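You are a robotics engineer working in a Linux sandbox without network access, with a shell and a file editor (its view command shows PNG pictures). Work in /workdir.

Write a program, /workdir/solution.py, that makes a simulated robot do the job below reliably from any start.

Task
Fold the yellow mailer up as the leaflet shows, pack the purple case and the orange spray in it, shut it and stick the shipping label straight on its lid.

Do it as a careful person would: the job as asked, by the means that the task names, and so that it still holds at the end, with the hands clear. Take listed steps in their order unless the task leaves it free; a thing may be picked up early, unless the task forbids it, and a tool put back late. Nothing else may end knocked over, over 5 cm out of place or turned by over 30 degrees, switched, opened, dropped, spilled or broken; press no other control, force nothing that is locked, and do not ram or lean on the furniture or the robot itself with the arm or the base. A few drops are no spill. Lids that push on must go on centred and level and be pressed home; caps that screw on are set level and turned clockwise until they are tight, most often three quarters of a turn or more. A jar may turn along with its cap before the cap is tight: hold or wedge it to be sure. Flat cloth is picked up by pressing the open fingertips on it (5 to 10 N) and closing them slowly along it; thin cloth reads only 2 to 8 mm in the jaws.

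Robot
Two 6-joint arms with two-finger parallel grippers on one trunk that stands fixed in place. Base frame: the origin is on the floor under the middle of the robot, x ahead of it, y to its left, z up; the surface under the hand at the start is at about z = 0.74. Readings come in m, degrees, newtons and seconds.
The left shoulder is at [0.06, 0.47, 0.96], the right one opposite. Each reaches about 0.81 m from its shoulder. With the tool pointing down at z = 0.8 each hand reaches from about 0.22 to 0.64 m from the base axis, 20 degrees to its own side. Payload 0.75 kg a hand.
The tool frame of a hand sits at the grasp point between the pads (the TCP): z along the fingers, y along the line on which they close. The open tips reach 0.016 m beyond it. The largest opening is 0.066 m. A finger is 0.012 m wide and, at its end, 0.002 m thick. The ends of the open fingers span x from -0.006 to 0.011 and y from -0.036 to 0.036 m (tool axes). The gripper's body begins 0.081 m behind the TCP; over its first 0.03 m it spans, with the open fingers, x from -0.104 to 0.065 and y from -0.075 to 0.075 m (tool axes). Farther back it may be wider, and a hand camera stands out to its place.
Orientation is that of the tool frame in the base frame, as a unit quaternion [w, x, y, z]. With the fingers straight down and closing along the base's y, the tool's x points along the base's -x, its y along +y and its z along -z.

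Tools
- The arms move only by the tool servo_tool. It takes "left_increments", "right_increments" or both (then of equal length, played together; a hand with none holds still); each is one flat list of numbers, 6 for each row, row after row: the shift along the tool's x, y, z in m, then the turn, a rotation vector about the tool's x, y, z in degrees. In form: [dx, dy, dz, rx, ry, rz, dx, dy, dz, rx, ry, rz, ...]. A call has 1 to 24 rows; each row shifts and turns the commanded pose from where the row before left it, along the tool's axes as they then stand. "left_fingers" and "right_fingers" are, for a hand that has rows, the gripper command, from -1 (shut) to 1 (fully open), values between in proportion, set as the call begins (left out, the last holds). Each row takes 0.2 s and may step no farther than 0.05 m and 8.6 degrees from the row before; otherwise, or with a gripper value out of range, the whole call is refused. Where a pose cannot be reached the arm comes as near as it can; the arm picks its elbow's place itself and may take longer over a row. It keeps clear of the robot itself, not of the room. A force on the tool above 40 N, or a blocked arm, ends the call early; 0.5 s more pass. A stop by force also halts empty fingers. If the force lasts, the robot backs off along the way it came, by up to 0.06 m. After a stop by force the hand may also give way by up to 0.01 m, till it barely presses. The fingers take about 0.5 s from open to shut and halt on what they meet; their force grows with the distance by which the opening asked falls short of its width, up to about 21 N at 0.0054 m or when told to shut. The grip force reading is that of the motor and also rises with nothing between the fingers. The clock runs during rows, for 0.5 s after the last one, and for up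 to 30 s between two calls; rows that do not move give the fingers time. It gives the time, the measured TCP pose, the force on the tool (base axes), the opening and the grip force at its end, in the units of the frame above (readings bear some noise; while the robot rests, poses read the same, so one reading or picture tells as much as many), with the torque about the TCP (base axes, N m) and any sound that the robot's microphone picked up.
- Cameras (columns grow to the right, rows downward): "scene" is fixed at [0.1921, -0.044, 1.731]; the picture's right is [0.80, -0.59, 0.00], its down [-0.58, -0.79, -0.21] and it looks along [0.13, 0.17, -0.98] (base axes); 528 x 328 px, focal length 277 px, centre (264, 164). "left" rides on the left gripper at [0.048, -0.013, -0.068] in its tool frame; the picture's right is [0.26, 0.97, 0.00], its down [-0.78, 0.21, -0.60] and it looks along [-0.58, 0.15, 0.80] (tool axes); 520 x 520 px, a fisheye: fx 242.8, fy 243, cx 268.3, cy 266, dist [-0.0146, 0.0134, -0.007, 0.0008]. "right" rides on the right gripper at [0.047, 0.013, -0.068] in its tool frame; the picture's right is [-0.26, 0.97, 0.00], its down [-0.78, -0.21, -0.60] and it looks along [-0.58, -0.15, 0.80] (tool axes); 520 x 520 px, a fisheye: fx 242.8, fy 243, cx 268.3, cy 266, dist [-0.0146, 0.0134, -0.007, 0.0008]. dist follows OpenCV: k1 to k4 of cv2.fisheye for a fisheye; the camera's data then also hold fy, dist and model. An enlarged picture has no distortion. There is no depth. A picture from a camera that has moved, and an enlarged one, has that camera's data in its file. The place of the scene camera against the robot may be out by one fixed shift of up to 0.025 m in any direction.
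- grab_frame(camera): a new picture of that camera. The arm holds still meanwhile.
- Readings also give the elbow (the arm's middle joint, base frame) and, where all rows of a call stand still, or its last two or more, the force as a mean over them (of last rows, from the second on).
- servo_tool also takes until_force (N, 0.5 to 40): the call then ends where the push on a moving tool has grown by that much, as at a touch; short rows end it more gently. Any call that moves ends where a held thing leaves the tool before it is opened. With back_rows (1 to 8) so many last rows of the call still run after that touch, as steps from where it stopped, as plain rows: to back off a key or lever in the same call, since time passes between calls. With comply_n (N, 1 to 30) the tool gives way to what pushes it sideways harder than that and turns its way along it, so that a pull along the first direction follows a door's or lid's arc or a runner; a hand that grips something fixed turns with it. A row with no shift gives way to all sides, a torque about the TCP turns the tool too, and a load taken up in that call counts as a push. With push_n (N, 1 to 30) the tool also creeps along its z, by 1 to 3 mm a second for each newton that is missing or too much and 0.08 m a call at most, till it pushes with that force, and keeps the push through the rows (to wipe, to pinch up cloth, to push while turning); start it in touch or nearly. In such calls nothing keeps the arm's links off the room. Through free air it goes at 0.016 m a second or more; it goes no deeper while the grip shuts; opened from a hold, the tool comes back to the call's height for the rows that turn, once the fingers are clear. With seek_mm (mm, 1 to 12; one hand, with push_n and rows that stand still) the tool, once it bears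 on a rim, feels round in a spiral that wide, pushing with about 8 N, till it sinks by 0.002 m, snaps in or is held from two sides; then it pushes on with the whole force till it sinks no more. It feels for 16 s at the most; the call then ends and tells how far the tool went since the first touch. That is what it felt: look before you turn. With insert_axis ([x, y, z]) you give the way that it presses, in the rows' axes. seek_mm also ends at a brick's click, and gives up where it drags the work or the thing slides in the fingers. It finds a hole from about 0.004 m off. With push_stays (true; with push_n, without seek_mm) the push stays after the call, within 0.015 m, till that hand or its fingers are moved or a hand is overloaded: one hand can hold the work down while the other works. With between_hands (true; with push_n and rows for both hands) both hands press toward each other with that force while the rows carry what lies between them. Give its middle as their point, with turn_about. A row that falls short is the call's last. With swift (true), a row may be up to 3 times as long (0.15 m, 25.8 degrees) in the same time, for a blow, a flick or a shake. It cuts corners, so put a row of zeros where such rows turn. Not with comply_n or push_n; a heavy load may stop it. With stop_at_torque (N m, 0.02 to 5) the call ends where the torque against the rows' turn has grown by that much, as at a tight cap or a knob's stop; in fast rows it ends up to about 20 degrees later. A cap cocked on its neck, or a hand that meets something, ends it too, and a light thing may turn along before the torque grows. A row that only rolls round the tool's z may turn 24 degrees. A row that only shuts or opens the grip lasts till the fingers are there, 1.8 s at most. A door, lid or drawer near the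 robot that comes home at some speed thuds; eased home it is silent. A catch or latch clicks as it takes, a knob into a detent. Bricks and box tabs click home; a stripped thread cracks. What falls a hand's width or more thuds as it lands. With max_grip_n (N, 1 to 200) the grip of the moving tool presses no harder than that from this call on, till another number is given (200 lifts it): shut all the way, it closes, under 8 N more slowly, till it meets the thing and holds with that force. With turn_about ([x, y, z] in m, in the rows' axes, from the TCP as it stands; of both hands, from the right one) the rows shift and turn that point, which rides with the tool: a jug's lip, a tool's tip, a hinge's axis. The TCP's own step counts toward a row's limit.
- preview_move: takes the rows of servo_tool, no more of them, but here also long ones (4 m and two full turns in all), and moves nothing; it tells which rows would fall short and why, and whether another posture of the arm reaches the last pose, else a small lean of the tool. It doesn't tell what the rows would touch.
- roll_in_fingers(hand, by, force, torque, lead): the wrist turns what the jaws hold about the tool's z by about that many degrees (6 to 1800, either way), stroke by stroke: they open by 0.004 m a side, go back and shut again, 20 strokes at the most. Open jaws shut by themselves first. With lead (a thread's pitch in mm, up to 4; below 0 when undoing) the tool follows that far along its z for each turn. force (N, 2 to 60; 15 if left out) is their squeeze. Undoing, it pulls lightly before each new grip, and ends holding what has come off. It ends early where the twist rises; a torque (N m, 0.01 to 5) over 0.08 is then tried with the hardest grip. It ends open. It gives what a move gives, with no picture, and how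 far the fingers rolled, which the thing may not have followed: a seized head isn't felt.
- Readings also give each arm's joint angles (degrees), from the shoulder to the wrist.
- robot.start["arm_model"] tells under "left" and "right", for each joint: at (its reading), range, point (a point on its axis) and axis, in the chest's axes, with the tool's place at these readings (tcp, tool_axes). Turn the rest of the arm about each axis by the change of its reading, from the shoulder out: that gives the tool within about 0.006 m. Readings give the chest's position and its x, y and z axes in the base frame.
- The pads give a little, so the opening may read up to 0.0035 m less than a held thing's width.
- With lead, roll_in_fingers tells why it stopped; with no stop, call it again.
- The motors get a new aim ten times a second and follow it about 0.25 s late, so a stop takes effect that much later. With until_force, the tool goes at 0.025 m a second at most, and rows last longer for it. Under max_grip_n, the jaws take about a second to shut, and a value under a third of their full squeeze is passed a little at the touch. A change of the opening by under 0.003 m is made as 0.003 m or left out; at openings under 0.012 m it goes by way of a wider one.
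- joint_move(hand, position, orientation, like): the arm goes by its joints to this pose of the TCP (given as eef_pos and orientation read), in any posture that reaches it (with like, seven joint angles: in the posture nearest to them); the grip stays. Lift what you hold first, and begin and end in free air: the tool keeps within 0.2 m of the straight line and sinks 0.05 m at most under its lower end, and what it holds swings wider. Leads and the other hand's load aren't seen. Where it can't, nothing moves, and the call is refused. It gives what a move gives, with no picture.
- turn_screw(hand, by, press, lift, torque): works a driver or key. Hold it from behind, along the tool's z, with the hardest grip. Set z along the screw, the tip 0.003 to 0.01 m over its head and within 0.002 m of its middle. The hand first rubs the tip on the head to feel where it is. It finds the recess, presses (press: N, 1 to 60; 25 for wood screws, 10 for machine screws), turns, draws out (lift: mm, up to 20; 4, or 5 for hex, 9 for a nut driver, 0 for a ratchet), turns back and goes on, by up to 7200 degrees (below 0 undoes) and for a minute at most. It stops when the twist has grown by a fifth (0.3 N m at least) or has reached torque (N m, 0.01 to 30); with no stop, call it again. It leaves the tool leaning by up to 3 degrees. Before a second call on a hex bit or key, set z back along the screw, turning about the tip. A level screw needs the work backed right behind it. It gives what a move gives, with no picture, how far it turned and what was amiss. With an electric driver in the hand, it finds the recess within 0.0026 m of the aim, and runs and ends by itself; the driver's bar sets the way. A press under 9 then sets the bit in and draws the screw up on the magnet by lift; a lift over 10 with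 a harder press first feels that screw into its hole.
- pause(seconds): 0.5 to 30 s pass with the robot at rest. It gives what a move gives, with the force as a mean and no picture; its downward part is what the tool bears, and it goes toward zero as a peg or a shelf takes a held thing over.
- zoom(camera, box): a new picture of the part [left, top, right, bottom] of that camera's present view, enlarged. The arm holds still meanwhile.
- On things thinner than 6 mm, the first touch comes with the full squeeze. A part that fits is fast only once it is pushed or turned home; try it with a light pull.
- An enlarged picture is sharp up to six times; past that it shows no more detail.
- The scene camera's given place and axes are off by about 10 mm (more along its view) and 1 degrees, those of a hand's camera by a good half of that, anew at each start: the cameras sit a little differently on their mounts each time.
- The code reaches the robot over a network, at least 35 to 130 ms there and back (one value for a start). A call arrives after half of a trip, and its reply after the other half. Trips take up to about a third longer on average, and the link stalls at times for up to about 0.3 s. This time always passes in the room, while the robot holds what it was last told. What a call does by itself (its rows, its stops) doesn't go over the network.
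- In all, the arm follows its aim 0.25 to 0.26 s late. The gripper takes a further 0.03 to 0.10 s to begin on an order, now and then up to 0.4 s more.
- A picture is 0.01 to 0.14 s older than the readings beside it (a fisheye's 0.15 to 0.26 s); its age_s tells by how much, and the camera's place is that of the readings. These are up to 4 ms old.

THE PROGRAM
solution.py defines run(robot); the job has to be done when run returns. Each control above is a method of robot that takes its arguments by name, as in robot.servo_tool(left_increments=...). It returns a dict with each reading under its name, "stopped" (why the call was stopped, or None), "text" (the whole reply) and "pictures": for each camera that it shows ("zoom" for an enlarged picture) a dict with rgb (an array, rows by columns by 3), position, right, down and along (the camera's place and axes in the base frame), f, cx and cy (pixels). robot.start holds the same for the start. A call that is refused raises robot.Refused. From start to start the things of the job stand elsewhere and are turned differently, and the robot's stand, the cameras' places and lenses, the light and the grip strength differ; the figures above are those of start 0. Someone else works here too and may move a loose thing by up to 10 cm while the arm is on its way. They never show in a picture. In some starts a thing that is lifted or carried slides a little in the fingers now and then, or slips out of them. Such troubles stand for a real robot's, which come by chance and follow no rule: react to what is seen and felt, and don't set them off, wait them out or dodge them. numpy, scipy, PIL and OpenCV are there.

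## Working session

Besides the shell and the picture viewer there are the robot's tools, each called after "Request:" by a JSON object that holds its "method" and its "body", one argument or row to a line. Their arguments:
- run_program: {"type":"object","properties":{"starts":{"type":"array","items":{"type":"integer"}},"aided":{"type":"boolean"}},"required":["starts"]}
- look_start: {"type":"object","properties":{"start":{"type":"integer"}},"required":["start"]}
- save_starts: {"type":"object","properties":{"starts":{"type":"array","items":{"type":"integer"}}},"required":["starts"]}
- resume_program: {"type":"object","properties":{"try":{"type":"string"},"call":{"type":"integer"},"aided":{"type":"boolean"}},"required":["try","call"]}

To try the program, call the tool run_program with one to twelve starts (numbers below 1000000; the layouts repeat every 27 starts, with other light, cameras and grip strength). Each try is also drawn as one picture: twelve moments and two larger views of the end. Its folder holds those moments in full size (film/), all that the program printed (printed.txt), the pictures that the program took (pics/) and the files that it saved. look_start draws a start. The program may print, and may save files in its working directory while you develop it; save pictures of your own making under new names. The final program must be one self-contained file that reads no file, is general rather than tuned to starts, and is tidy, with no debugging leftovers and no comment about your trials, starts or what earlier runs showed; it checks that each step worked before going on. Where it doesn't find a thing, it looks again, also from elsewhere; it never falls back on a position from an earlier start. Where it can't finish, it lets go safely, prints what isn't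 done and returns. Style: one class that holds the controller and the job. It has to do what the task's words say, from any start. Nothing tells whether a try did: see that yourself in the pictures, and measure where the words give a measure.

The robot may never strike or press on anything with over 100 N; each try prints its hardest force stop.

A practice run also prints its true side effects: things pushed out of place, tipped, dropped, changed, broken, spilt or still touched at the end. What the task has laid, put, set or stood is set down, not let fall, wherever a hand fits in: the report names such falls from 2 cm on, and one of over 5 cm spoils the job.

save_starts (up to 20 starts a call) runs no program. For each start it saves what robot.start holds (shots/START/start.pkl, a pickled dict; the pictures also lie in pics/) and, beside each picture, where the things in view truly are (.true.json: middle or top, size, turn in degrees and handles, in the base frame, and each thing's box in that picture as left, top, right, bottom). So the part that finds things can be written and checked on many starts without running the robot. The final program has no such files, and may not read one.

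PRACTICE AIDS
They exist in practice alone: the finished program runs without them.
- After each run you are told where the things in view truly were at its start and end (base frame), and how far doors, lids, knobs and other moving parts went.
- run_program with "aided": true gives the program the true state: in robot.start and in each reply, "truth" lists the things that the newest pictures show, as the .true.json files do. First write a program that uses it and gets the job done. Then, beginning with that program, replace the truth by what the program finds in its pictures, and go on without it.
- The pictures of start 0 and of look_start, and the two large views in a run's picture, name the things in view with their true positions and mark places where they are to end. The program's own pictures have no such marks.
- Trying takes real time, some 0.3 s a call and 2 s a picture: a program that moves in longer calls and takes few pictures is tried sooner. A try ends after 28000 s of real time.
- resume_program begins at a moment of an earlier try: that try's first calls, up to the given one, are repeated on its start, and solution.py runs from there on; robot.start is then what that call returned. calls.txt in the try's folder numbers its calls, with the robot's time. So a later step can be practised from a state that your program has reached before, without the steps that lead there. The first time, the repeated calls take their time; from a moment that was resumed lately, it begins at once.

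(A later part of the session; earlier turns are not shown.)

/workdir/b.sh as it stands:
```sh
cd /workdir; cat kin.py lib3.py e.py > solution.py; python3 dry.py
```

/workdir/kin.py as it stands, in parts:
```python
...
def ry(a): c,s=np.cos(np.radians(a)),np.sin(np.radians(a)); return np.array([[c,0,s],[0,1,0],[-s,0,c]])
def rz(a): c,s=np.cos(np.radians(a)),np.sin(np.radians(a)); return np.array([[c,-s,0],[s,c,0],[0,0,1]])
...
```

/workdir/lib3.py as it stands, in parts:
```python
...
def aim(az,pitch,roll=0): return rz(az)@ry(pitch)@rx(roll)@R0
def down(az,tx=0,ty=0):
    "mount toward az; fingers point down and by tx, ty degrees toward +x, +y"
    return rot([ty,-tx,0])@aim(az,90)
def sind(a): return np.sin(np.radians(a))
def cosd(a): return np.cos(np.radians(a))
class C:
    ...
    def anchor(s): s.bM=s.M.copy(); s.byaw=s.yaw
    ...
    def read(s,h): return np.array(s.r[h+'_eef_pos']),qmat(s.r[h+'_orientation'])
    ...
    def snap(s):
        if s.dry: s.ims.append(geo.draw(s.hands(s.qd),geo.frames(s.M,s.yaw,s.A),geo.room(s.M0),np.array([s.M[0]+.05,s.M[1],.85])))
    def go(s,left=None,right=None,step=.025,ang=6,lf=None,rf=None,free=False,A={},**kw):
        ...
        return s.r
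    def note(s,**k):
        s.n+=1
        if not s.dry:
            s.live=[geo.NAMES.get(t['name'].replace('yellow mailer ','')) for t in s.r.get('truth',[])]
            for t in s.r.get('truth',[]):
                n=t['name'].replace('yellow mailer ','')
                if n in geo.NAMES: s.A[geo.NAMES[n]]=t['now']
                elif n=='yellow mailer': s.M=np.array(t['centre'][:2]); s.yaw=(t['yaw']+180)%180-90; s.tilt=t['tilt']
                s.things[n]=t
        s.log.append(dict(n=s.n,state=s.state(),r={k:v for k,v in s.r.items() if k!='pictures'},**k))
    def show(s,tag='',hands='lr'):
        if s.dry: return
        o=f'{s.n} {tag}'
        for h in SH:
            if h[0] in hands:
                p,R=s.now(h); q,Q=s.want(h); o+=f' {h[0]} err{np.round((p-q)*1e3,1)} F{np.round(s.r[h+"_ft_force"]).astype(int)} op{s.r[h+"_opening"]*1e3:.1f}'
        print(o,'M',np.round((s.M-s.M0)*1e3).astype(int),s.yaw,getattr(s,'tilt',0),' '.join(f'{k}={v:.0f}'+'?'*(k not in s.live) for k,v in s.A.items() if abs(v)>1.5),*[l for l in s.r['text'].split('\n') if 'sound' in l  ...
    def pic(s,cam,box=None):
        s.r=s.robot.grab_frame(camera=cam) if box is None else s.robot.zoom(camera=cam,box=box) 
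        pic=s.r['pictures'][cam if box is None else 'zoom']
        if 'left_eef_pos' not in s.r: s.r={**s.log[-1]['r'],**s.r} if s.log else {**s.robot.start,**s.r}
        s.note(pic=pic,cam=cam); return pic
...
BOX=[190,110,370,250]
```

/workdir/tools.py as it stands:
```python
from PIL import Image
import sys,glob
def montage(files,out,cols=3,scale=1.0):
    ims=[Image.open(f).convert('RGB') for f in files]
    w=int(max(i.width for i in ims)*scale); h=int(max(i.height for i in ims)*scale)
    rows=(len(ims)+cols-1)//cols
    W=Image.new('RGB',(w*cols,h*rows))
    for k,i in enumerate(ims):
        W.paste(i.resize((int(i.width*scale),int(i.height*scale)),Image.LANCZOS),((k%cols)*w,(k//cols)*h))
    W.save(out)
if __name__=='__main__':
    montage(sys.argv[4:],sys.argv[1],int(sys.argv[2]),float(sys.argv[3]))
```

```bash
cd /workdir && ls runs/003_start0 runs/003_start0/pics runs/004_start1/pics runs/006_start0/pics runs/019_start0 runs/019_start0/film; cat runs/019_start0/printed.txt runs/020_start0/printed.txt runs/021_start0/printed.txt runs/017_start0/printed.txt
```

```text
runs/003_start0:
calls.txt
film
film.png
pics
printed.txt
solution.py

runs/003_start0/pics:
000_left.json
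000_left.png
000_right.json
000_right.png
000_scene.json
000_scene.png
001_zoom.json
001_zoom.png
002_zoom.json
002_zoom.png

runs/004_start1/pics:
000_left.json
000_left.png
000_right.json
000_right.png
000_scene.json
000_scene.png
002_zoom.json
002_zoom.png
003_zoom.json
003_zoom.png
004_zoom.json
004_zoom.png
005_zoom.json
005_zoom.png
006_zoom.json
006_zoom.png
007_zoom.json
007_zoom.png
008_zoom.json
008_zoom.png
009_zoom.json
009_zoom.png
010_zoom.json
010_zoom.png

runs/006_start0/pics:
000_left.json
000_left.png
000_right.json
000_right.png
000_scene.json
000_scene.png
008_zoom.json
008_zoom.png
009_zoom.json
009_zoom.png
010_zoom.json
010_zoom.png
011_zoom.json
011_zoom.png
012_zoom.json
012_zoom.png
013_zoom.json
013_zoom.png
015_right.json
015_right.png
018_right.json
018_right.png
020_right.json
020_right.png
034_right.json
034_right.png

runs/019_start0:
calls.txt
film
film.png
log.pkl
pics
printed.txt
solution.py

runs/019_start0/film:
00_0s.png
01_6s.png
02_6s.png
03_12s.png
04_17s.png
05_23s.png
06_23s.png
07_29s.png
08_34s.png
09_41s.png
10_41s.png
11_41s.png
1  l err[-0.3 -1.3 -1.8] F[ 2 -1  4] op0.0 r err[-0.4 -1.1  1.4] F[0 1 3] op0.0 M [0 0] 0.0 0 
2  l err[ 0.  -0.6  0.3] F[ 4 -2  5] op0.0 r err[ 0.7 -1.2  0.5] F[-4 -5  5] op0.0 M [0 0] 0.0 0 
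3  l err[ 0.6 -1.2  4.7] F[ 2  0 12] op0.0 r err[ 1.1 -0.1  2.5] F[-9 -8  8] op0.0 M [0 0] 0.0 0 
4 drag l err[ 0.2 -2.   5.8] F[-12   6   7] op0.0 r err[-2.   4.4  3.8] F[-13  -9   7] op0.0 M [18  4] -2.0 0 
5 drag l err[-0.  -2.8  6.4] F[-14   6   7] op0.0 r err[-1.4  5.   5.5] F[-15  -9   8] op0.0 M [44  5] -2.0 0 
7  l err[-0.4 -0.8  3.2] F[-17   5   3] op65.3 r err[-0.6 -0.7  0.6] F[ 9 10 -6] op0.0 M [44  5] -2.0 0 
8  l err[ 2.8 -0.1  6.2] F[-19   6   8] op65.3 r err[-0.7 -0.7 -0.6] F[-4 -8  7] op0.0 M [44  5] -2.0 0 
9  l err[ 2.3 -1.5  5.3] F[-12   5   8] op65.3 r err[0.8 3.2 7.8] F[ -7 -10  15] op0.0 M [45  6] -2.0 0 
10 in l err[2.7 3.7 0.5] F[-18   8   7] op65.7 M [45  6] -2.0 0 
11 lift l err[-0.4  1.9 -5.4] F[20 -6 -9] op65.7 M [45  6] -3.0 0 lid=1
12 lift l err[-1.  -0.1 -5.9] F[18 -7 -9] op65.7 M [46  6] -3.0 0 lid=6
13 lift l err[ 2.   1.7 -2.6] F[-16   4   5] op65.7 M [46  6] -3.0 1 lid=12 B=15 F=1 tuck=1
14 lift l err[ 1.2  1.6 -1.5] F[16 -2 -9] op65.7 M [45  7] -2.0 2 lid=12 B=34 F=2 tuck=1
15 lift l err[ 1.5  1.3 -0.8] F[12 -1 -7] op65.7 M [45  7] -2.0 2 lid=12 B=54 F=2 tuck=1
16 lift l err[ 2.4  0.8 -0.7] F[11 -2 -7] op65.7 M [44  8] -2.0 2 lid=11 B=76 F=2 tuck=1
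17 lift l err[0.8 0.7 1.2] F[ 8 -3 -7] op65.7 M [44  8] -2.0 1 lid=10 B=101 F=1 tuck=1
18 back l err[ 0.2  1.3 -0.4] F[-8  2  5] op65.7 M [44  8] -1.0 0 lid=5 B=78 F=1 tuck=1
19 wait l err[ 1.9  1.3 -0.7] F[-6  0  3] op65.7 M [44  8] -1.0 0 lid=5 B=77 F=1 tuck=1
20  l err[ 1.9  1.3 -0.7] F[-6  0  3] op65.7 r err[1.2 5.5 7.6] F[-3 -3  9] op0.0 M [44  8] -1.0 0 lid=5 B=77 F=1 tuck=1
18 wait l err[-0.8  0.5  1.9] F[ 8 -2 -6] op65.7 M [44  8] -1.0 0 lid=9 B=102 F=1 tuck=1
19 wait l err[-1.5  0.4  2.4] F[ 5 -2 -6] op65.7 M [44  8] -1.0 0 lid=9 B=102 F=1 tuck=1
20 H l err[-1.9  0.3  2.5] F[ 5 -1 -6] op65.7 r err[2.2 4.1 8.3] F[-4 -4 11] op0.0 M [-45 -12] 22.0 0 lid=3 B=74 F=1 tuck=1
21 back l err[-2.6  0.3  0.3] F[-12   2   4] op65.3 M [-45 -12] 22.0 0 lid=1 B=54 F=1 tuck=1
22 fold l err[ 4.8 -0.5  8.3] F[4 0 2] op65.7 M [-46 -12] 22.0 0 Lw=1 lid=4 B=82 F=1 tuck=1
23 back l err[-0.7 -0.1  2.2] F[-9  2  4] op65.3 M [-46 -12] 22.0 0 Lw=1 lid=2 B=65 F=1 tuck=1
24 back l err[-1.4 -0.   1.4] F[-8  3  3] op65.3 M [-46 -12] 22.0 0 Lw=1 lid=1 B=58 F=1 tuck=1
25 back l err[-0.5 -0.6  0.2] F[-10   2   3] op65.3 M [-46 -12] 22.0 0 Lw=1 lid=1 B=54 F=1 tuck=1
26 back l err[-0.2 -0.2 -0.9] F[-10   2   4] op65.3 M [-46 -12] 22.0 0 Lw=1 lid=1 B=54 F=1 tuck=1
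27 fold l err[ 3.1 -1.4  4.2] F[ 5 -1  5] op65.7 M [-46 -12] 22.0 0 Lw=1 lid=5 B=97 F=1 tuck=1
28 back l err[-1.5  0.1 -0.2] F[-1  0 -9] op65.7 M [-46 -12] 22.0 0 Lw=1 lid=3 B=76 Rfe=1 F=1 tuck=1
29 back l err[-1.8  0.8  0.8] F[-8  3  4] op65.3 M [-46 -12] 22.0 0 Lw=-1 lid=2 B=68 Rfe=1 F=1 tuck=1
30 back l err[-1.3 -0.5 -0.1] F[-8  2  4] op65.3 M [-46 -12] 22.0 0 Lw=-1 lid=2 B=62 Rfe=1 F=1 tuck=1
31 back l err[-0.   0.5  0.1] F[-9  2  4] op65.3 M [-46 -12] 22.0 0 Lw=-1 lid=1 B=56 Rfe=1 F=1 tuck=1
32 fold l err[11.8 -0.2 16. ] F[ 6 -2  5] op65.7 M [-46 -12] 22.0 0 lid=5 B=56 Rfe=1 F=1 tuck=1
33 back l err[ 4.1 -0.7 15.6] F[-3  2 -9] op65.7 M [-47 -12] 22.0 0 lid=3 B=86 Rfe=1 F=1 tuck=1
34 back l err[ 2.7 -0.1 18.3] F[-2  1 -9] op65.7 M [-47 -12] 22.0 0 lid=3 B=79 Rfe=1 F=1 tuck=1
35 back l err[ 0.2 -1.2 21.1] F[-8  4  2] op65.3 M [-47 -12] 22.0 0 lid=2 B=73 Rfe=1 F=1 tuck=1
36 back l err[ 1.5 -1.7 22.8] F[-7  3  4] op65.3 M [-47 -12] 22.0 0 lid=2 B=68 Rfe=1 F=1 tuck=1
37  l err[ 1.5 -1.7 22.8] F[-7  3  4] op65.3 r err[3.5 6.  8.4] F[ 0 -2  8] op0.0 M [-47 -12] 22.0 0 lid=2 B=68 Rfe=1 F=1 tuck=1
18 back l err[-0.9  1.3  0.1] F[-8  2  4] op65.7 M [44  8] -1.0 0 lid=5 B=77 F=1 tuck=1
19 back l err[-0.1  0.8 -0.1] F[-9  2  3] op65.7 M [44  8] -1.0 0 lid=4 B=67 F=1 tuck=1
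20 back l err[-1.   0.7 -0.2] F[-10   3   4] op65.7 M [44  8] -1.0 0 lid=3 B=60 F=1 tuck=1
21 back l err[-1.5  0.9  0.1] F[-11   1   4] op65.3 M [44  8] -1.0 0 lid=2 B=54 F=1 tuck=1
22 H l err[-0.4  0.7 -0.4] F[-10   2   3] op65.3 r err[ 0.9  4.6 10.5] F[-5 -5 12] op0.0 M [43  6] -1.0 0 lid=2 B=54 F=1 tuck=1
23 fold l err[ 1.5 -0.   2.7] F[ 4 -1  5] op65.7 M [37  8] 1.0 0 lid=7 B=54 F=1 tuck=1
24 back l err[-0.6 -0.1  0.3] F[-8  2  4] op65.7 M [37  8] 1.0 0 lid=5 B=54 F=1 tuck=1
25 back l err[-1.5 -0.8  0.5] F[-9  2  4] op65.7 M [37  8] 1.0 0 lid=4 B=54 F=1 tuck=1
26 back l err[-0.7 -0.5 -0.9] F[-8  2  4] op65.7 M [37  8] 1.0 0 lid=3 B=54 F=1 tuck=1
27 back l err[-1.7 -0.5  0.5] F[-11   2   3] op65.3 M [37  8] 1.0 0 lid=2 B=54 F=1 tuck=1
28 fold l err[ 0.9 -0.9  2.9] F[ 4 -1  4] op65.3 M [34  9] 2.0 0 lid=6 B=54 F=1 tuck=1
29 back l err[-0.  -0.3  0.4] F[-2  0 -8] op65.7 M [36  9] 1.0 0 Lw=-1 lid=5 B=54 F=1 tuck=1
30 back l err[-0.9 -0.1  0.3] F[-8  2  3] op65.7 M [36  9] 1.0 0 Lw=-1 lid=4 B=54 F=1 tuck=1
31 back l err[ 0.4  0.2 -0.6] F[-8  2  4] op65.7 M [36  9] 2.0 0 Lw=-1 lid=3 B=54 F=1 tuck=1
32 back l err[-0.3  1.8 -1. ] F[-10   1   3] op65.3 M [36  9] 2.0 0 Lw=-1 lid=2 B=54 F=1 tuck=1
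33  l err[-0.3  1.8 -1. ] F[-10   1   3] op65.3 r err[ 3.4  5.7 10.6] F[ 0 -1 10] op0.0 M [36  9] 2.0 0 Lw=-1 lid=2 B=54 F=1 tuck=1
2  l err[ 1.3  1.3 -2.2] F[ 3 -2  5] op0.0 r err[-0.4 -0.9  0.9] F[0 1 4] op66.0 M [0 0] 0.0 0 
3  l err[-1.2  2.  -0.3] F[ 2 -4  3] op0.0 r err[1.3 0.3 0.6] F[2 0 5] op66.0 M [0 0] 0.0 0 
4  l err[-0.5  1.8  8.4] F[-7  9 23] op0.0 r err[-0.7  0.8  0.6] F[3 2 4] op66.0 M [ 0 -1] 0.0 0 
5 push l err[-0.3  1.6  8.4] F[-5  9 24] op0.0 r err[-0.1 -5.7 -1.7] F[-10 -18   8] op66.0 M [ 1 -1] 0.0 0 
6 lift r err[-0.3 -6.2 -5.7] F[-2 -8 -9] op66.0 M [ 1 -1] 0.0 0 Ro=2
7 lift r err[ 0.  -7.3 -5.6] F[ -2 -10  -8] op66.0 M [ 1 -1] 0.0 0 Ri=6 Rt=6 Ro=2
8 lift r err[ 0.2 -7.6 -4.8] F[ -4 -10  -5] op66.0 M [ 1 -1] 0.0 0 Ri=15 Rt=15
9 lift r err[ 0.3 -2.7  1. ] F[-4 -9 -2] op66.0 M [ 1 -1] 0.0 0 Ri=38 Rt=13
10 lift r err[ 0.7 -1.6  0.6] F[ -7 -10   1] op66.0 M [ 1 -1] 0.0 0 Ri=17 Rt=-1
11 rel r err[0.1 0.7 0.5] F[ 5  7 -5] op66.0 M [ 1 -1] 0.0 0 Ri=17 Rt=-1
12 wait r err[-0.2 -0.2  0.7] F[ 3  5 -5] op66.0 M [ 1 -2] 0.0 0 Ri=17 Rt=-1
14 STOP l err[0.9 1.2 8.7] F[-2  2  2] op0.0 r err[  1.8 -37.7  -5.8] F[ 3  4 -2] op0.0 M [ 2 -1] 0.0 0 Ri=5 Rt=-5
STOP stopped in row 7 (right hand): the force on the tool passed its limit at 40 N (the readings are from after the stop); the commanded pose is now the measured one
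ERR stop
```

```bash
cd /workdir && python3 -c "
from tools import montage
montage(['runs/003_start0/pics/001_zoom.png','runs/003_start0/pics/002_zoom.png'],'tmp/a.png',2,1.5)"; grep -o '"name[^}]*' runs/019_start0/film/*.json 2>/dev/null | head -3; cat runs/003_start0/solution.py
```

```text
def run(robot):
    print([m for m in dir(robot) if not m.startswith('_')])
    r=robot.zoom(camera='scene', box=[300,10,450,170])
    print(r['text'])
    print({k:v for k,v in r['pictures']['zoom'].items() if k!='rgb'}, r['pictures']['zoom']['rgb'].shape)
    r=robot.zoom(camera='right', box=[250,300,450,480])
    print({k:v for k,v in r['pictures']['zoom'].items() if k!='rgb'}, r['pictures']['zoom']['rgb'].shape)
    r=robot.servo_tool(right_increments=[0,0,-0.02,0,0,0]*3)
    print(r['text']); print(r.keys(), r['pictures'].keys())
    print(r.get('truth'))
```

View /workdir/tmp/a.png

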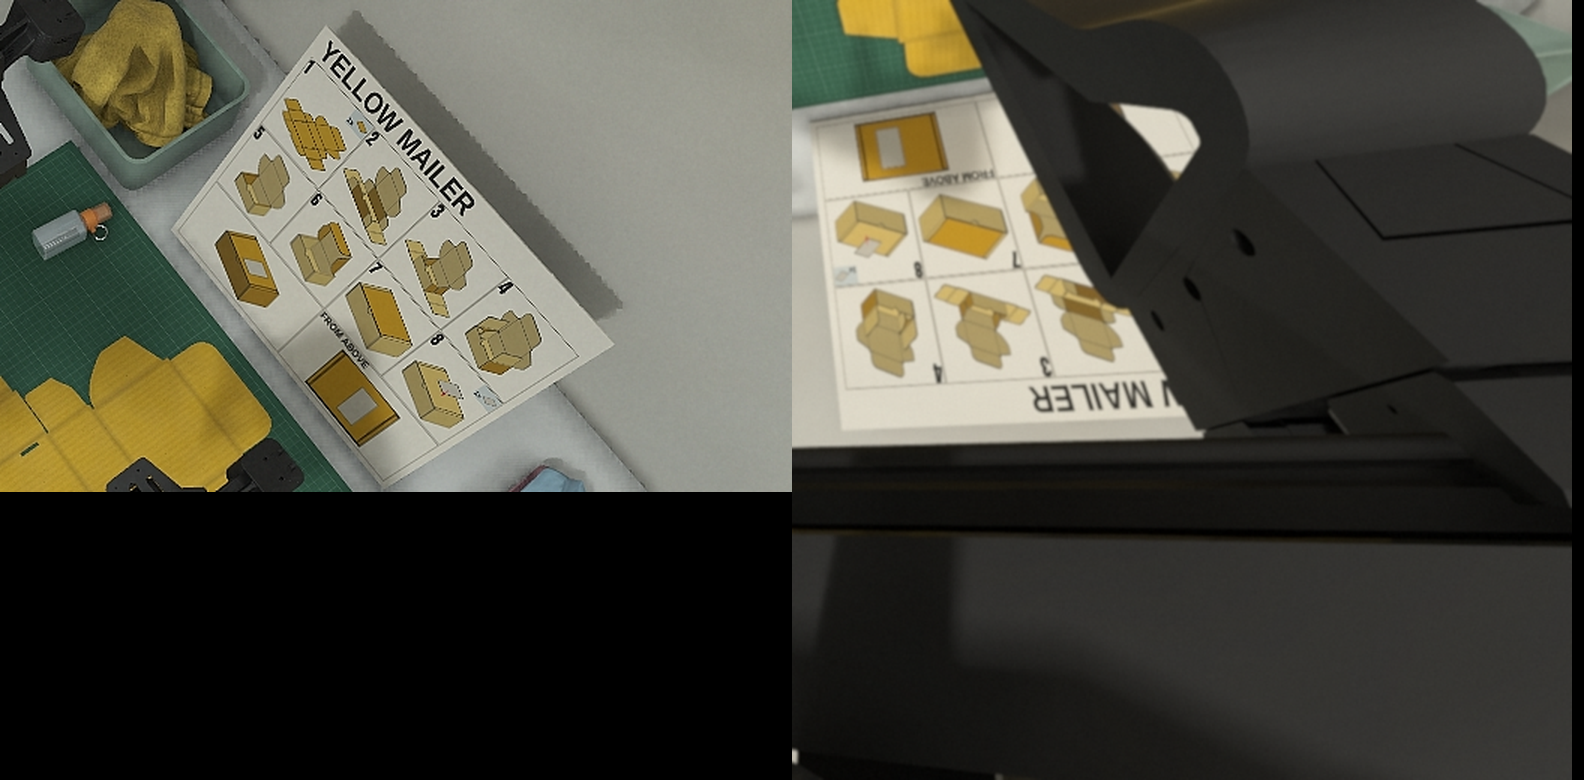

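View /workdir/runs/019_start0/film.png

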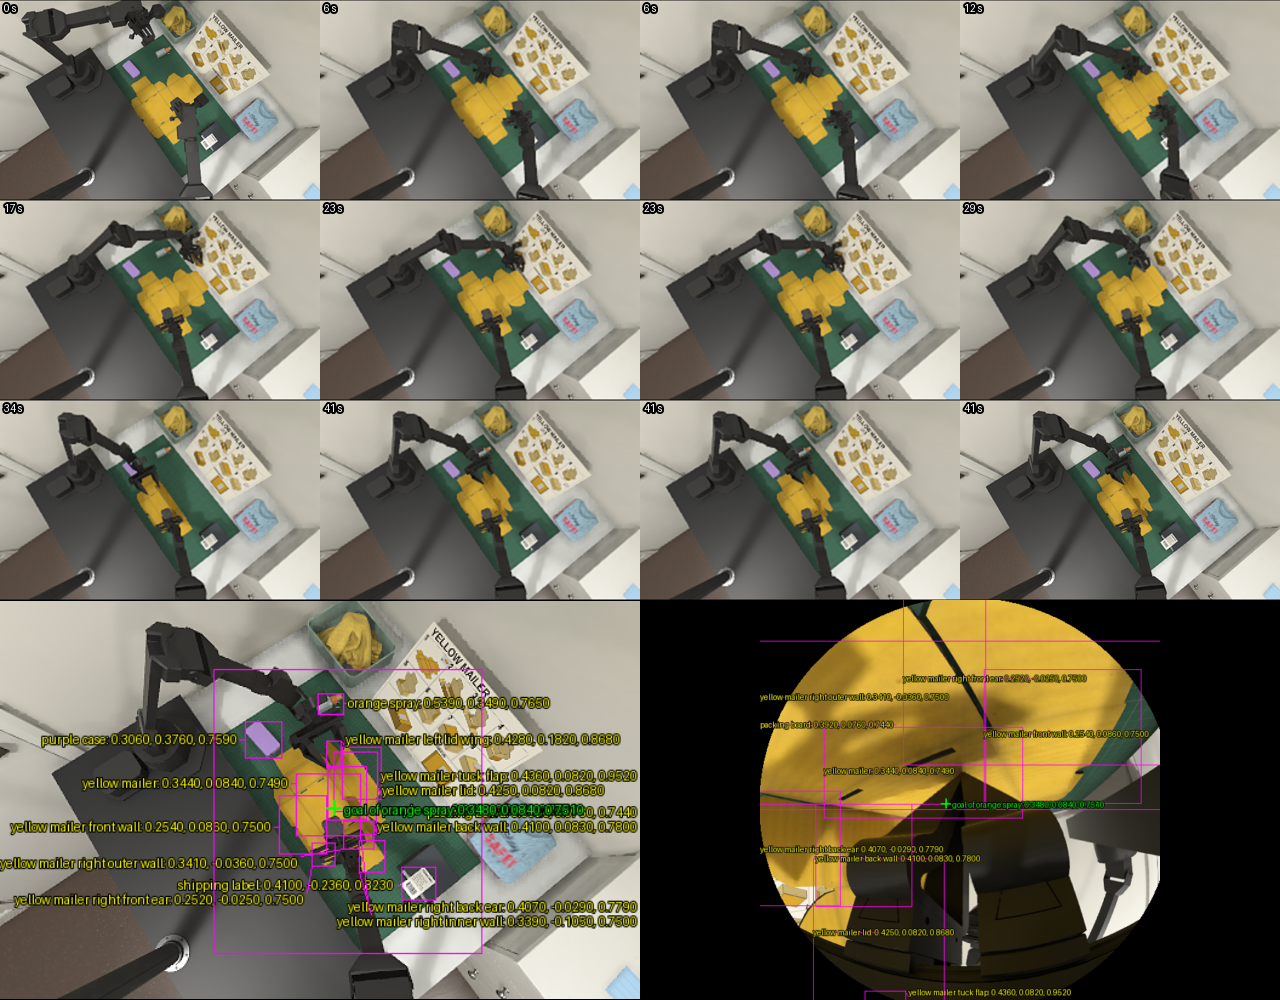

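```bash
cd /workdir && python3 - <<'E'
s=open('lib3.py').read()
s=s.replace("""                s.things[n]=t
""","""                s.things[n]=t
            T={geo.NAMES.get(t['name'].replace('yellow mailer ','')):t for t in s.r.get('truth',[])}; Z=rz(s.yaw).T
            def ang(k):
                a=Z@T[k]['axis']*(1 if k[0]=='L' else -1); return np.degrees(np.arctan2(a[2]*(-1 if k[1]=='f' else 1),a[0]))%360
            for k,ks in(('F',('Lfe','Rfe')),('B',('Lbe','Rbe'))):
                for j in ks:
                    if k not in T and j in T: s.A[k]=(ang(j)+90)%360-90; s.live.append(k)
            for j in('Lw','Rw'):
                if 'B' not in s.live and j in T and 'lid' in T: s.A['B']=(ang(j)-s.A['lid']+90)%360-90; s.live.append('B')
            if 'B' not in s.live and 'lid' in T:
                d=Z@(np.array(T['lid']['centre'])-T['lid']['pivot']); s.A['B']=(np.degrees(np.arctan2(d[2],d[0]))-s.A['lid']+90)%360-90; s.live.append('B')
""")
open('lib3.py','w').write(s)
E
cat > e.py <<'E'
RESUME=('019_start0',17)
def main(c):
    at=c.at; H=aim(80,50,0)
    def arc(a,r=205,y=52,h=33,dx=0): return at((59+dx+r*cosd(a),y,r*sind(a)),ry(-min(a,90))@aim(-90,0,-90),h)
    c.go(left=[arc(b) for b in(100,90,80,70,60,50)],step=.02,A=dict(B=50)); c.show('back','l')
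    c.go(left=[arc(50,h=12)],step=.02); c.show('back','l')
    c.go(right=[at((-35,-55,15),H),at((40,-5,15),H),at((48,-5,8),H)],step=.015,free=True); c.show('H','r')
    if c.dry: c.M=c.M+[.046,0]
    c.go(right=[at((104,-5,8),H)],left=[arc(50,h=12,dx=46)],step=.006); c.show('shift'); c.snap()
    c.anchor(); H=aim(85,70,0)
    c.go(right=[at((0,-20,40),aim(80,50)),at((0,-180,40),H)],rf=66,free=True); c.go(right=[at((0,-180,12),H)],step=.01,free=True); c.show('H','r')
    c.go(right=[at((0,-180,-4),H)],step=.004); c.show('H','r')
    for top in(125,140,155):
        c.go(left=[arc(b) for b in np.linspace(60,top,8)],step=.02,A=dict(B=top-8)); c.show(f'fold {top}','l')
        if top==155: c.snap()
        c.go(left=[arc(b) for b in np.linspace(top,top-50,5)],step=.02,A=dict(B=top-55)); c.show(f'back','l')
        for b in(60,70): c.go(left=[arc(top-b)],step=.02,A=dict(B=top-b)); c.show(f'back','l')
    c.pic('scene',BOX)
E
sh b.sh
```

```text
18 J {'l': [-14, 45, 88, -102, 80, 93]} | l.f/tuck=-1 r.f/board=-7 r.f/table=1 r.f/floor=-1
19 J {'l': [-14, 49, 83, -102, 80, 92]} | l.cam/Lw=2
20 J {'r': [53, 51, 75, 46, 25, -61]} | r.rail/lid=-0 r.rail/Rw=-1
21 J {'l': [-13, 56, 66, -100, 80, 83], 'r': [48, 57, 62, 40, 33, -57]} | r.f/B=0
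22 J {'r': [43, 32, 98, 22, 39, -54]} | 
23 J {'r': [43, 35, 98, 24, 35, -56]} | 
24 J {'r': [43, 37, 98, 26, 33, -58]} | r.f/Ri=-1 r.f/board=-6 r.f/table=2
25 J {'l': [-23, 25, 138, -115, 83, 165]} | r.mount/Rw=-1 l.f/tuck=-1
26 J {'l': [-15, 35, 100, -103, 80, 121]} | 
27 J {'l': [-14, 41, 90, -102, 80, 107]} | 
28 J {'l': [-13, 48, 79, -100, 80, 93]} | 
ERR unreachable left [0.2706 0.1402 0.8928] [ -27.0097   28.9795  142.239  -114.915    86.669   173.1029]
```

```bash
cd /workdir && cat > e.py <<'E'
RESUME=('019_start0',17)
def main(c):
    at=c.at; H=aim(80,50,0)
    def arc(a,r=205,y=52,h=33,dx=0): return at((59+dx+r*cosd(a),y,r*sind(a)),ry(-min(a,80,80-(a-110)*.6))@aim(-90,0,-90),h)
    c.go(left=[arc(b) for b in(100,90,80,70,60,50)],step=.02,A=dict(B=50)); c.show('back','l')
    c.go(left=[arc(50,h=12)],step=.02); c.show('back','l')
    G=aim(40,45,0)
    c.go(right=[at((-35,-55,20),H),at((30,-5,20),G),at((48,-5,8),G)],step=.015,free=True); c.show('H','r')
    c.go(right=[at((104,-5,8),G)],left=[arc(50,h=12,dx=46)],step=.006); c.show('shift')
    if c.dry: c.M=c.M+[.046,0]
    c.snap(); c.anchor(); H=aim(85,60,0)
    c.go(right=[at((0,-20,40),G),at((0,-190,40),H)],rf=66,free=True); c.go(right=[at((0,-190,12),H)],step=.01,free=True); c.show('H','r')
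    c.go(right=[at((0,-190,-4),H)],step=.004); c.show('H','r')
    for top in(125,140,155):
        c.go(left=[arc(b) for b in np.linspace(60,top,8)],step=.02,A=dict(B=top-8)); c.show(f'fold {top}','l')
        if top==155: c.snap()
        c.go(left=[arc(b) for b in np.linspace(top,top-50,5)],step=.02,A=dict(B=top-55)); c.show(f'back','l')
        for b in(60,70): c.go(left=[arc(top-b)],step=.02,A=dict(B=top-b)); c.show(f'back','l')
    c.pic('scene',BOX)
E
sh b.sh
```

```text
18 J {'l': [-14, 45, 88, -102, 80, 93]} | l.f/tuck=-1 r.f/board=-7 r.f/table=1 r.f/floor=-1
19 J {'l': [-14, 49, 83, -102, 80, 92]} | l.cam/Lw=2
20 J {'r': [64, 50, 79, 115, -18, -95]} dqr=67 | 
21 J {'l': [-13, 56, 66, -100, 80, 83], 'r': [58, 55, 70, 130, -17, -114]} | r.f/B=-1 l.f/tuck=-1 r.f/lid=-1 r.rail/Rw=1
22 J {'r': [39, 29, 107, 46, 31, -79]} dqr=140 | 
23 J {'r': [39, 33, 107, 51, 29, -86]} | r.f/feeder=0 r.cam/label=2 r.f/Ri=6
24 J {'r': [39, 35, 107, 55, 27, -89]} | r.f/board=-7 r.f/Ri=-1 r.rail/feeder=0 r.cam/label=0 r.body/feeder=-10 r.f/table=1
25 J {'l': [-23, 23, 138, -114, 82, 143]} | l.f/tuck=-1
26 J {'l': [-15, 35, 100, -103, 80, 121]} | 
27 J {'l': [-14, 41, 90, -102, 80, 107]} | 
28 J {'l': [-13, 48, 79, -100, 80, 93]} | 
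29 J {'l': [-27, 29, 143, -118, 86, 145]} | l.f/tuck=-1
30 J {'l': [-17, 28, 113, -105, 80, 133]} | 
31 J {'l': [-15, 33, 105, -104, 80, 129]} | 
32 J {'l': [-14, 38, 95, -102, 80, 114]} | 
33 J {'l': [-29, 39, 145, -121, 91, 147]} | l.f/tuck=-1 l.cam/Lw=5
34 J {'l': [-19, 24, 125, -109, 80, 140]} | 
35 J {'l': [-17, 26, 117, -106, 80, 135]} | 
36 J {'l': [-16, 30, 109, -105, 80, 131]} | 
```

```bash
cd /workdir && cat > e.py <<'E'
RESUME=('019_start0',17)
def main(c):
    at=c.at; H=aim(80,50,0)
    def arc(a,r=205,y=52,h=33,dx=0): return at((59+dx+r*cosd(a),y,r*sind(a)),ry(-min(a,80,80-(a-110)*.6))@aim(-90,0,-90),h)
    c.go(left=[arc(b) for b in(100,90,80,70,60,50)],step=.02,A=dict(B=50)); c.show('back','l')
    c.go(left=[arc(50,h=12)],step=.02); c.show('back','l')
    c.anchor(); G=aim(90,47,0)
    c.go(right=[at((-35,-55,20),H),at((-15,-112,20),G)],rf=66,step=.015,free=True); c.show('H','r')
    c.go(right=[at((-15,-112,-6),G)],step=.004); c.show('H','r')
    for top in(125,140,152):
        c.go(left=[arc(b) for b in np.linspace(60,top,8)],step=.02,A=dict(B=top-8)); c.show(f'fold {top}','l')
        if top==152: c.snap()
        c.go(left=[arc(b) for b in np.linspace(top,top-50,5)],step=.02,A=dict(B=top-55)); c.show(f'back','l')
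        for b in(60,70): c.go(left=[arc(top-b)],step=.02,A=dict(B=top-b)); c.show(f'back','l')
    c.pic('scene',BOX)
E
sh b.sh
```

```text
18 J {'l': [-14, 45, 88, -102, 80, 93]} | l.f/tuck=-1 r.f/board=-7 r.f/table=1 r.f/floor=-1
19 J {'l': [-14, 49, 83, -102, 80, 92]} | l.cam/Lw=2
20 J {'r': [48, 35, 109, 90, 28, -119]} | r.f/F=2
21 J {'r': [48, 39, 108, 97, 28, -126]} | r.f/Ro=-1 r.f/board=-10 r.f/table=-2 r.f/Rfe=3
22 J {'l': [-28, 20, 146, -119, 83, 149]} | l.f/tuck=-1 r.mount/Rw=-1 r.f/Rbe=-1
23 J {'l': [-17, 30, 111, -105, 80, 127]} | 
24 J {'l': [-15, 35, 102, -104, 80, 113]} | 
25 J {'l': [-14, 41, 93, -102, 80, 100]} | 
26 J {'l': [-33, 28, 151, -125, 88, 151]} | r.mount/Rw=-1 r.f/Rbe=-1 l.f/tuck=-1
27 J {'l': [-19, 23, 124, -108, 79, 138]} | 
28 J {'l': [-17, 28, 116, -106, 80, 134]} | 
29 J {'l': [-16, 32, 107, -105, 80, 120]} | 
30 J {'l': [-36, 38, 152, -128, 94, 153]} | l.f/tuck=-1 l.cam/Lw=5 r.f/Rbe=-1 r.mount/Rw=-1 l.cam/platform=-8 r.f/Rw=6
31 J {'l': [-21, 20, 132, -111, 80, 144]} | 
32 J {'l': [-19, 23, 125, -109, 79, 139]} | 
33 J {'l': [-18, 27, 117, -107, 80, 135]} | 
```

```bash
cd /workdir && sed -i 's/(-15,-112,/(-26,-130,/g; s/rf=66,step=.015/rf=54,step=.015/; s/G=aim(90,47,0)/G=aim(90,45,0)/; s/125,140,152/125,138,147/; s/top==152/top==147/' e.py && sh b.sh
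```

```text
18 J {'l': [-14, 45, 88, -102, 80, 93]} | l.f/tuck=-1 r.f/board=-7 r.f/table=1 r.f/floor=-1
19 J {'l': [-14, 49, 83, -102, 80, 92]} | l.cam/Lw=2
20 J {'r': [47, 33, 115, 101, 30, -131]} dqr=12 | r.f/F=2
21 J {'r': [47, 37, 114, 107, 31, -138]} | r.f/Ro=-1 r.f/board=-10 r.f/table=-2 r.f/Rfe=3 r.f/Rt=-0 r.f/Ri=3
22 J {'l': [-28, 20, 146, -119, 83, 149]} | l.f/tuck=-1 r.mount/Rw=5
23 J {'l': [-17, 30, 111, -105, 80, 127]} | 
24 J {'l': [-15, 35, 102, -104, 80, 113]} | 
25 J {'l': [-14, 41, 93, -102, 80, 100]} | 
26 J {'l': [-32, 26, 151, -124, 88, 151]} | r.mount/Rw=4 l.f/tuck=-1
27 J {'l': [-19, 24, 122, -108, 79, 137]} | 
28 J {'l': [-17, 28, 114, -106, 80, 132]} | 
29 J {'l': [-16, 33, 105, -104, 80, 118]} | 
30 J {'l': [-35, 33, 152, -127, 92, 152]} | l.cam/Lw=5 l.f/tuck=-1 r.mount/Rw=4 l.cam/platform=2
31 J {'l': [-20, 21, 129, -110, 80, 141]} | 
32 J {'l': [-18, 24, 121, -108, 79, 137]} | 
33 J {'l': [-17, 29, 113, -106, 80, 130]} | 
```

Request:
{"method": "resume_program", "body": {
  "try": "019_start0",
  "call": 17,
  "aided": true
}}

```text
start 0: the program crashed; ended at 37 s after 1 calls; force stops 0; side effects: order box is still touched; order box flap is still touched; picture: runs/022_start0/film.png
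truly, at the start (base frame, m): yellow mailer middle [0.3, 0.076, 0.749], turned -90.0 degrees; purple case middle [0.306, 0.376, 0.759], turned -174.0 degrees; yellow mailer inside top [0.304, 0.076, 0.751], turned -90.0 degrees; orange spray middle [0.539, 0.348, 0.765], turned -96.0 degrees; shipping label middle [0.41, -0.236, 0.823], turned -90.0 degrees; yellow mailer right back ear middle [0.389, -0.035, 0.749], turned to 0.0 degrees (shut 90.0, open 0.0); yellow mailer right outer wall middle [0.3, -0.044, 0.749], turned to 0.0 degrees (shut 90.0, open 0.0); yellow mailer right wall top middle [0.3, -0.079, 0.749], turned to -0.0 degrees (shut 90.0, open 0.0); yellow mailer right inner wall middle [0.3, -0.113, 0.749], turned to -0.0 degrees (shut 90.0, open 0.0); yellow mailer back wall middle [0.391, 0.076, 0.749], turned to -0.0 degrees (shut 90.0, open 0.0); packing board middle [0.392, 0.076, 0.744], turned -90.0 degrees; yellow mailer right lid wing middle [0.48, -0.024, 0.749], turned to 0.0 degrees (shut 90.0, open 0.0); yellow mailer right front ear middle [0.211, -0.035, 0.749], turned to -0.0 degrees (shut 90.0, open 0.0); yellow mailer lid middle [0.479, 0.076, 0.749], turned to 0.0 degrees (shut 90.0, open 0.0); yellow mailer front wall middle [0.21, 0.076, 0.749], turned to 0.0 degrees (shut 90.0, open 0.0); label feeder middle [0.453, -0.236, 0.785], turned -90.0 degrees
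truly, at the end (base frame, m): yellow mailer middle [0.344, 0.084, 0.749], turned -91.0 degrees; purple case middle [0.306, 0.376, 0.759], turned -174.0 degrees; yellow mailer inside top [0.348, 0.084, 0.751], turned -91.0 degrees; orange spray middle [0.539, 0.349, 0.765], turned -96.0 degrees; shipping label middle [0.41, -0.236, 0.823], turned -90.0 degrees; yellow mailer tuck flap middle [0.534, 0.079, 0.908], turned to 1.3 degrees (shut 90.0, open 0.0); yellow mailer right outer wall middle [0.341, -0.036, 0.75], turned to 0.2 degrees (shut 90.0, open 0.0); yellow mailer right front ear middle [0.252, -0.025, 0.75], turned to 0.1 degrees (shut 90.0, open 0.0); yellow mailer front wall middle [0.254, 0.086, 0.75], turned to 1.3 degrees (shut 90.0, open 0.0); yellow mailer left lid wing middle [0.483, 0.181, 0.842], turned to -0.0 degrees (shut 90.0, open 0.0); yellow mailer right wall top middle [0.34, -0.071, 0.75], turned to -0.0 degrees (shut 90.0, open 0.0); packing board middle [0.392, 0.076, 0.744], turned -90.0 degrees; yellow mailer lid middle [0.48, 0.081, 0.842], turned to 1.6 degrees (shut 90.0, open 0.0); yellow mailer right back ear middle [0.42, -0.029, 0.772], turned to 0.0 degrees (shut 90.0, open 0.0); yellow mailer back wall middle [0.424, 0.082, 0.774], turned to 49.3 degrees (shut 90.0, open 0.0); yellow mailer right inner wall middle [0.339, -0.105, 0.75], turned to -0.0 degrees (shut 90.0, open 0.0)
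truly, parts that move: yellow mailer right back ear turns from 90 (shut) to 0 (open) degrees: 0 at the start, 0 to 0 on the way, 0 at the end; yellow mailer right outer wall turns from 90 (shut) to 0 (open) degrees: 0 at the start, 0 to 0.2 on the way, 0.2 at the end; yellow mailer right wall top turns from 90 (shut) to 0 (open) degrees: -0 at the start, -0 to -0 on the way, -0 at the end; yellow mailer right inner wall turns from 90 (shut) to 0 (open) degrees: -0 at the start, -0 to -0 on the way, -0 at the end; yellow mailer back wall turns from 90 (shut) to 0 (open) degrees: -0 at the start, -0 to 100.6 on the way, 49.3 at the end; yellow mailer right lid wing turns from 90 (shut) to 0 (open) degrees: 0 at the start, 0 to 0 on the way, -0 at the end; yellow mailer right front ear turns from 90 (shut) to 0 (open) degrees: -0 at the start, -0 to 0.1 on the way, 0.1 at the end; yellow mailer lid turns from 90 (shut) to 0 (open) degrees: 0 at the start, 0 to 9.7 on the way, 1.6 at the end
Traceback (most recent call last):
  File "solution.py", line 177, in run
    try: main(c)
         ~~~~^^^
  File "solution.py", line 185, in main
    c.go(left=[arc(b) for b in(100,90,80,70,60,50)],step=.02,A=dict(B=50)); c.show('back','l')
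    ~~~~^^^^^^^^^^^^^^^^^^^^^^^^^^^^^^^^^^^^^^^^^^^^^^^^^^^^^^^^^^^^^^^^^^
  File "solution.py", line 134, in go
    s.r=s.robot.servo_tool(**a,**kw); s.note()
                                      ~~~~~~^^
  File "solution.py", line 159, in note
    s.log.append(dict(n=s.n,state=s.state(),r={k:v for k,v in s.r.items() if k!='pictures'},**k))
                 ~~~~^^^^^^^^^^^^^^^^^^^^^^^^^^^^^^^^^^^^^^^^^^^^^^^^^^^^^^^^^^^^^^^^^^^^^^^^^^^
TypeError: dict() argument after ** must be a mapping, not str
```

```bash
cd /workdir && sed -i 's/def note(s,\*\*k):/def note(s,**extra):/; s/if k!=.pictures.},\*\*k))/if k!="pictures"},**extra))/' lib3.py && grep -n extra lib3.py | cut -c1-160 && sh b.sh | tail -1
```

```text
96:    def note(s,**extra):
115:        s.log.append(dict(n=s.n,state=s.state(),r={k:v for k,v in s.r.items() if k!="pictures"},**extra))
33 J {'l': [-17, 29, 113, -106, 80, 130]} | 
```

Request:
{"method": "resume_program", "body": {
  "try": "019_start0",
  "call": 17,
  "aided": true
}}

```text
start 0: the program ran to its end; ended at 72 s after 17 calls; force stops 0; side effects: order box flap is still touched; order box right side is still touched; picture: runs/023_start0/film.png
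truly, at the start (base frame, m): yellow mailer middle [0.3, 0.076, 0.749], turned -90.0 degrees; purple case middle [0.306, 0.376, 0.759], turned -174.0 degrees; yellow mailer inside top [0.304, 0.076, 0.751], turned -90.0 degrees; orange spray middle [0.539, 0.348, 0.765], turned -96.0 degrees; shipping label middle [0.41, -0.236, 0.823], turned -90.0 degrees; yellow mailer right back ear middle [0.389, -0.035, 0.749], turned to 0.0 degrees (shut 90.0, open 0.0); yellow mailer right outer wall middle [0.3, -0.044, 0.749], turned to 0.0 degrees (shut 90.0, open 0.0); yellow mailer right wall top middle [0.3, -0.079, 0.749], turned to -0.0 degrees (shut 90.0, open 0.0); yellow mailer right inner wall middle [0.3, -0.113, 0.749], turned to -0.0 degrees (shut 90.0, open 0.0); yellow mailer back wall middle [0.391, 0.076, 0.749], turned to -0.0 degrees (shut 90.0, open 0.0); packing board middle [0.392, 0.076, 0.744], turned -90.0 degrees; yellow mailer right lid wing middle [0.48, -0.024, 0.749], turned to 0.0 degrees (shut 90.0, open 0.0); yellow mailer right front ear middle [0.211, -0.035, 0.749], turned to -0.0 degrees (shut 90.0, open 0.0); yellow mailer lid middle [0.479, 0.076, 0.749], turned to 0.0 degrees (shut 90.0, open 0.0); yellow mailer front wall middle [0.21, 0.076, 0.749], turned to 0.0 degrees (shut 90.0, open 0.0); label feeder middle [0.453, -0.236, 0.785], turned -90.0 degrees
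truly, at the end (base frame, m): yellow mailer middle [0.341, 0.085, 0.749], turned -91.0 degrees; purple case middle [0.306, 0.376, 0.759], turned -174.0 degrees; yellow mailer inside top [0.345, 0.085, 0.751], turned -91.0 degrees; orange spray middle [0.539, 0.349, 0.765], turned -96.0 degrees; shipping label middle [0.41, -0.236, 0.823], turned -90.0 degrees; yellow mailer right outer wall middle [0.34, -0.035, 0.749], turned to -0.0 degrees (shut 90.0, open 0.0); yellow mailer right wall top middle [0.339, -0.07, 0.749], turned to 0.2 degrees (shut 90.0, open 0.0); yellow mailer right inner wall middle [0.339, -0.104, 0.75], turned to -0.0 degrees (shut 90.0, open 0.0); yellow mailer right front ear middle [0.25, -0.026, 0.75], turned to 0.4 degrees (shut 90.0, open 0.0); yellow mailer tuck flap middle [0.449, 0.084, 0.949], turned to 1.3 degrees (shut 90.0, open 0.0); yellow mailer right back ear middle [0.407, -0.027, 0.778], turned to -1.2 degrees (shut 90.0, open 0.0); yellow mailer left lid wing middle [0.431, 0.184, 0.867], turned to -0.0 degrees (shut 90.0, open 0.0); yellow mailer lid middle [0.43, 0.084, 0.866], turned to 1.4 degrees (shut 90.0, open 0.0); packing board middle [0.392, 0.076, 0.744], turned -90.0 degrees; yellow mailer front wall middle [0.251, 0.086, 0.75], turned to 0.6 degrees (shut 90.0, open 0.0); yellow mailer right lid wing middle [0.429, -0.017, 0.867], turned to -0.0 degrees (shut 90.0, open 0.0)
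truly, parts that move: yellow mailer right back ear turns from 90 (shut) to 0 (open) degrees: 0 at the start, -2.5 to 0 on the way, -1.2 at the end; yellow mailer right outer wall turns from 90 (shut) to 0 (open) degrees: 0 at the start, 0 to 0.2 on the way, -0 at the end; yellow mailer right wall top turns from 90 (shut) to 0 (open) degrees: -0 at the start, -0 to 0.2 on the way, 0.2 at the end; yellow mailer right inner wall turns from 90 (shut) to 0 (open) degrees: -0 at the start, -0 to -0 on the way, -0 at the end; yellow mailer back wall turns from 90 (shut) to 0 (open) degrees: -0 at the start, -0 to 136.7 on the way, 136.7 at the end; yellow mailer right lid wing turns from 90 (shut) to 0 (open) degrees: 0 at the start, 0 to 0 on the way, -0 at the end; yellow mailer right front ear turns from 90 (shut) to 0 (open) degrees: -0 at the start, -0 to 0.4 on the way, 0.4 at the end; yellow mailer lid turns from 90 (shut) to 0 (open) degrees: 0 at the start, 0 to 13.9 on the way, 1.4 at the end
18 back l err[-2.4  0.4  0.6] F[-11   2   5] op65.3 M [44  8] -1.0 0 lid=2 B=49
19 back l err[-1.5  0.   0.8] F[-12   3   4] op65.3 M [44  8] -1.0 0 B=44
20 H r err[-0.8  0.9  0.4] F[ 7  8 -7] op54.1 M [43  8] -1.0 0 B=44
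21 H r err[ 1.5  4.1 11.2] F[-6 -5 14] op54.1 M [43  8] -1.0 0 B=44
22 fold 125 l err[1.5 0.2 1.9] F[4 0 5] op65.3 M [42  8] -1.0 0 lid=7 B=122
23 back l err[-0.3 -0.6  0.6] F[-10   2   3] op65.3 M [42  8] -1.0 0 lid=3 B=73
24 back l err[-2.  -0.2  0.4] F[-9  1  4] op65.3 M [42  8] -1.0 0 lid=2 B=64
25 back l err[-1.1 -0.2  1.1] F[-11   2   4] op65.3 M [42  8] -1.0 0 B=55
26 fold 138 l err[2.7 0.2 3.3] F[ 5 -1  5] op65.7 M [42  8] -1.0 0 lid=8 B=134
27 back l err[-1.7 -0.9  1. ] F[-8  3  4] op65.7 M [42  8] -1.0 0 lid=3 B=87
28 back l err[-1.6  0.4  0.5] F[-8  1  4] op65.3 M [42  8] -1.0 0 lid=2 B=77
29 back l err[-1.7  0.5  1.3] F[-11   2   4] op65.3 M [42  8] -1.0 0 B=67
30 fold 147 l err[9.4 0.1 9.4] F[6 0 6] op65.3 M [41  9] -1.0 0 Rbe=-2 lid=14 B=137
31 back l err[ 2.1 -0.3  9.5] F[-9  2  2] op65.7 M [41  9] -1.0 0 lid=3 B=94
32 back l err[2.3 1.2 9.4] F[-8  3  3] op65.3 M [41  9] -1.0 0 lid=2 B=84
33 back l err[ 2.5  1.6 10.3] F[-10   2   4] op65.3 M [41  9] -1.0 0 B=75
```

```bash
cd /workdir && sed -i 's/f.{k}={v:.0f}.+/f"{k}={v:.1f}"+/' lib3.py && cat > e.py <<'E'
RESUME=('023_start0',29)
def main(c):
    at=c.at; H=aim(80,50,0); c.anchor()
    def arc(a,r=205,y=52,h=33,dx=0): return at((59+dx+r*cosd(a),y,r*sind(a)),ry(-min(a,80,80-(a-110)*.6))@aim(-90,0,-90),h)
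    for b in(58,48,38,28): c.go(left=[arc(b)],step=.02,A=dict(B=b)); c.show(f'back','l')
    c.go(left=[arc(28,y=150)]); c.show('free','l')
    W=down(90,4,0); y=-30
    c.go(left=[at((0,150,170),down(0),0,(0,60,-30)),at((-128,y,70),W,33,None)],free=True); c.go(left=[at((-128,y,10),W,33)],free=True,step=.01); c.show()
    c.go(left=[at((-128,y,-1),W,33)],step=.004); c.snap(); c.go(left=[at((-117,y,-1),W,33)],step=.004); c.show('push')
    for a in(8,20,35,50,62):
        c.go(left=[at((-59-58*cosd(a),y,59*sind(a)),W,33)],step=.004,A=dict(F=a)); c.show('lift','l')
    c.snap()
E
sh b.sh
```

```text
30 J {'l': [-14, 38, 98, -104, 79, 105]} | l.f/tuck=2 r.f/board=-10 r.f/table=-2 r.f/Rfe=5 r.f/Ro=-1 r.f/Rt=-0 r.f/Ri=3
31 J {'l': [-13, 45, 88, -102, 80, 92]} | 
32 J {'l': [-13, 52, 79, -102, 80, 80]} | 
33 J {'l': [-12, 60, 68, -101, 80, 67]} | 
34 J {'l': [-1, 58, 73, -94, 88, 69]} | 
35 J {'l': [-67, 28, 96, 2, 55, -159]} | 
37 J {'l': [-67, 34, 98, 3, 46, -160]} | 
38 J {'l': [-66, 36, 98, 3, 45, -161]} | l.f/board=-1 l.f/F=1 l.f/floor=1 l.rail/platform=2
39 J {'l': [-65, 36, 97, 3, 45, -159]} | 
40 J {'l': [-65, 35, 96, 3, 46, -159]} | 
41 J {'l': [-65, 34, 96, 3, 48, -158]} | 
42 J {'l': [-64, 33, 95, 3, 50, -157]} | 
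43 J {'l': [-63, 32, 93, 2, 53, -156]} | 
44 J {'l': [-62, 32, 92, 2, 54, -155]} | 
```

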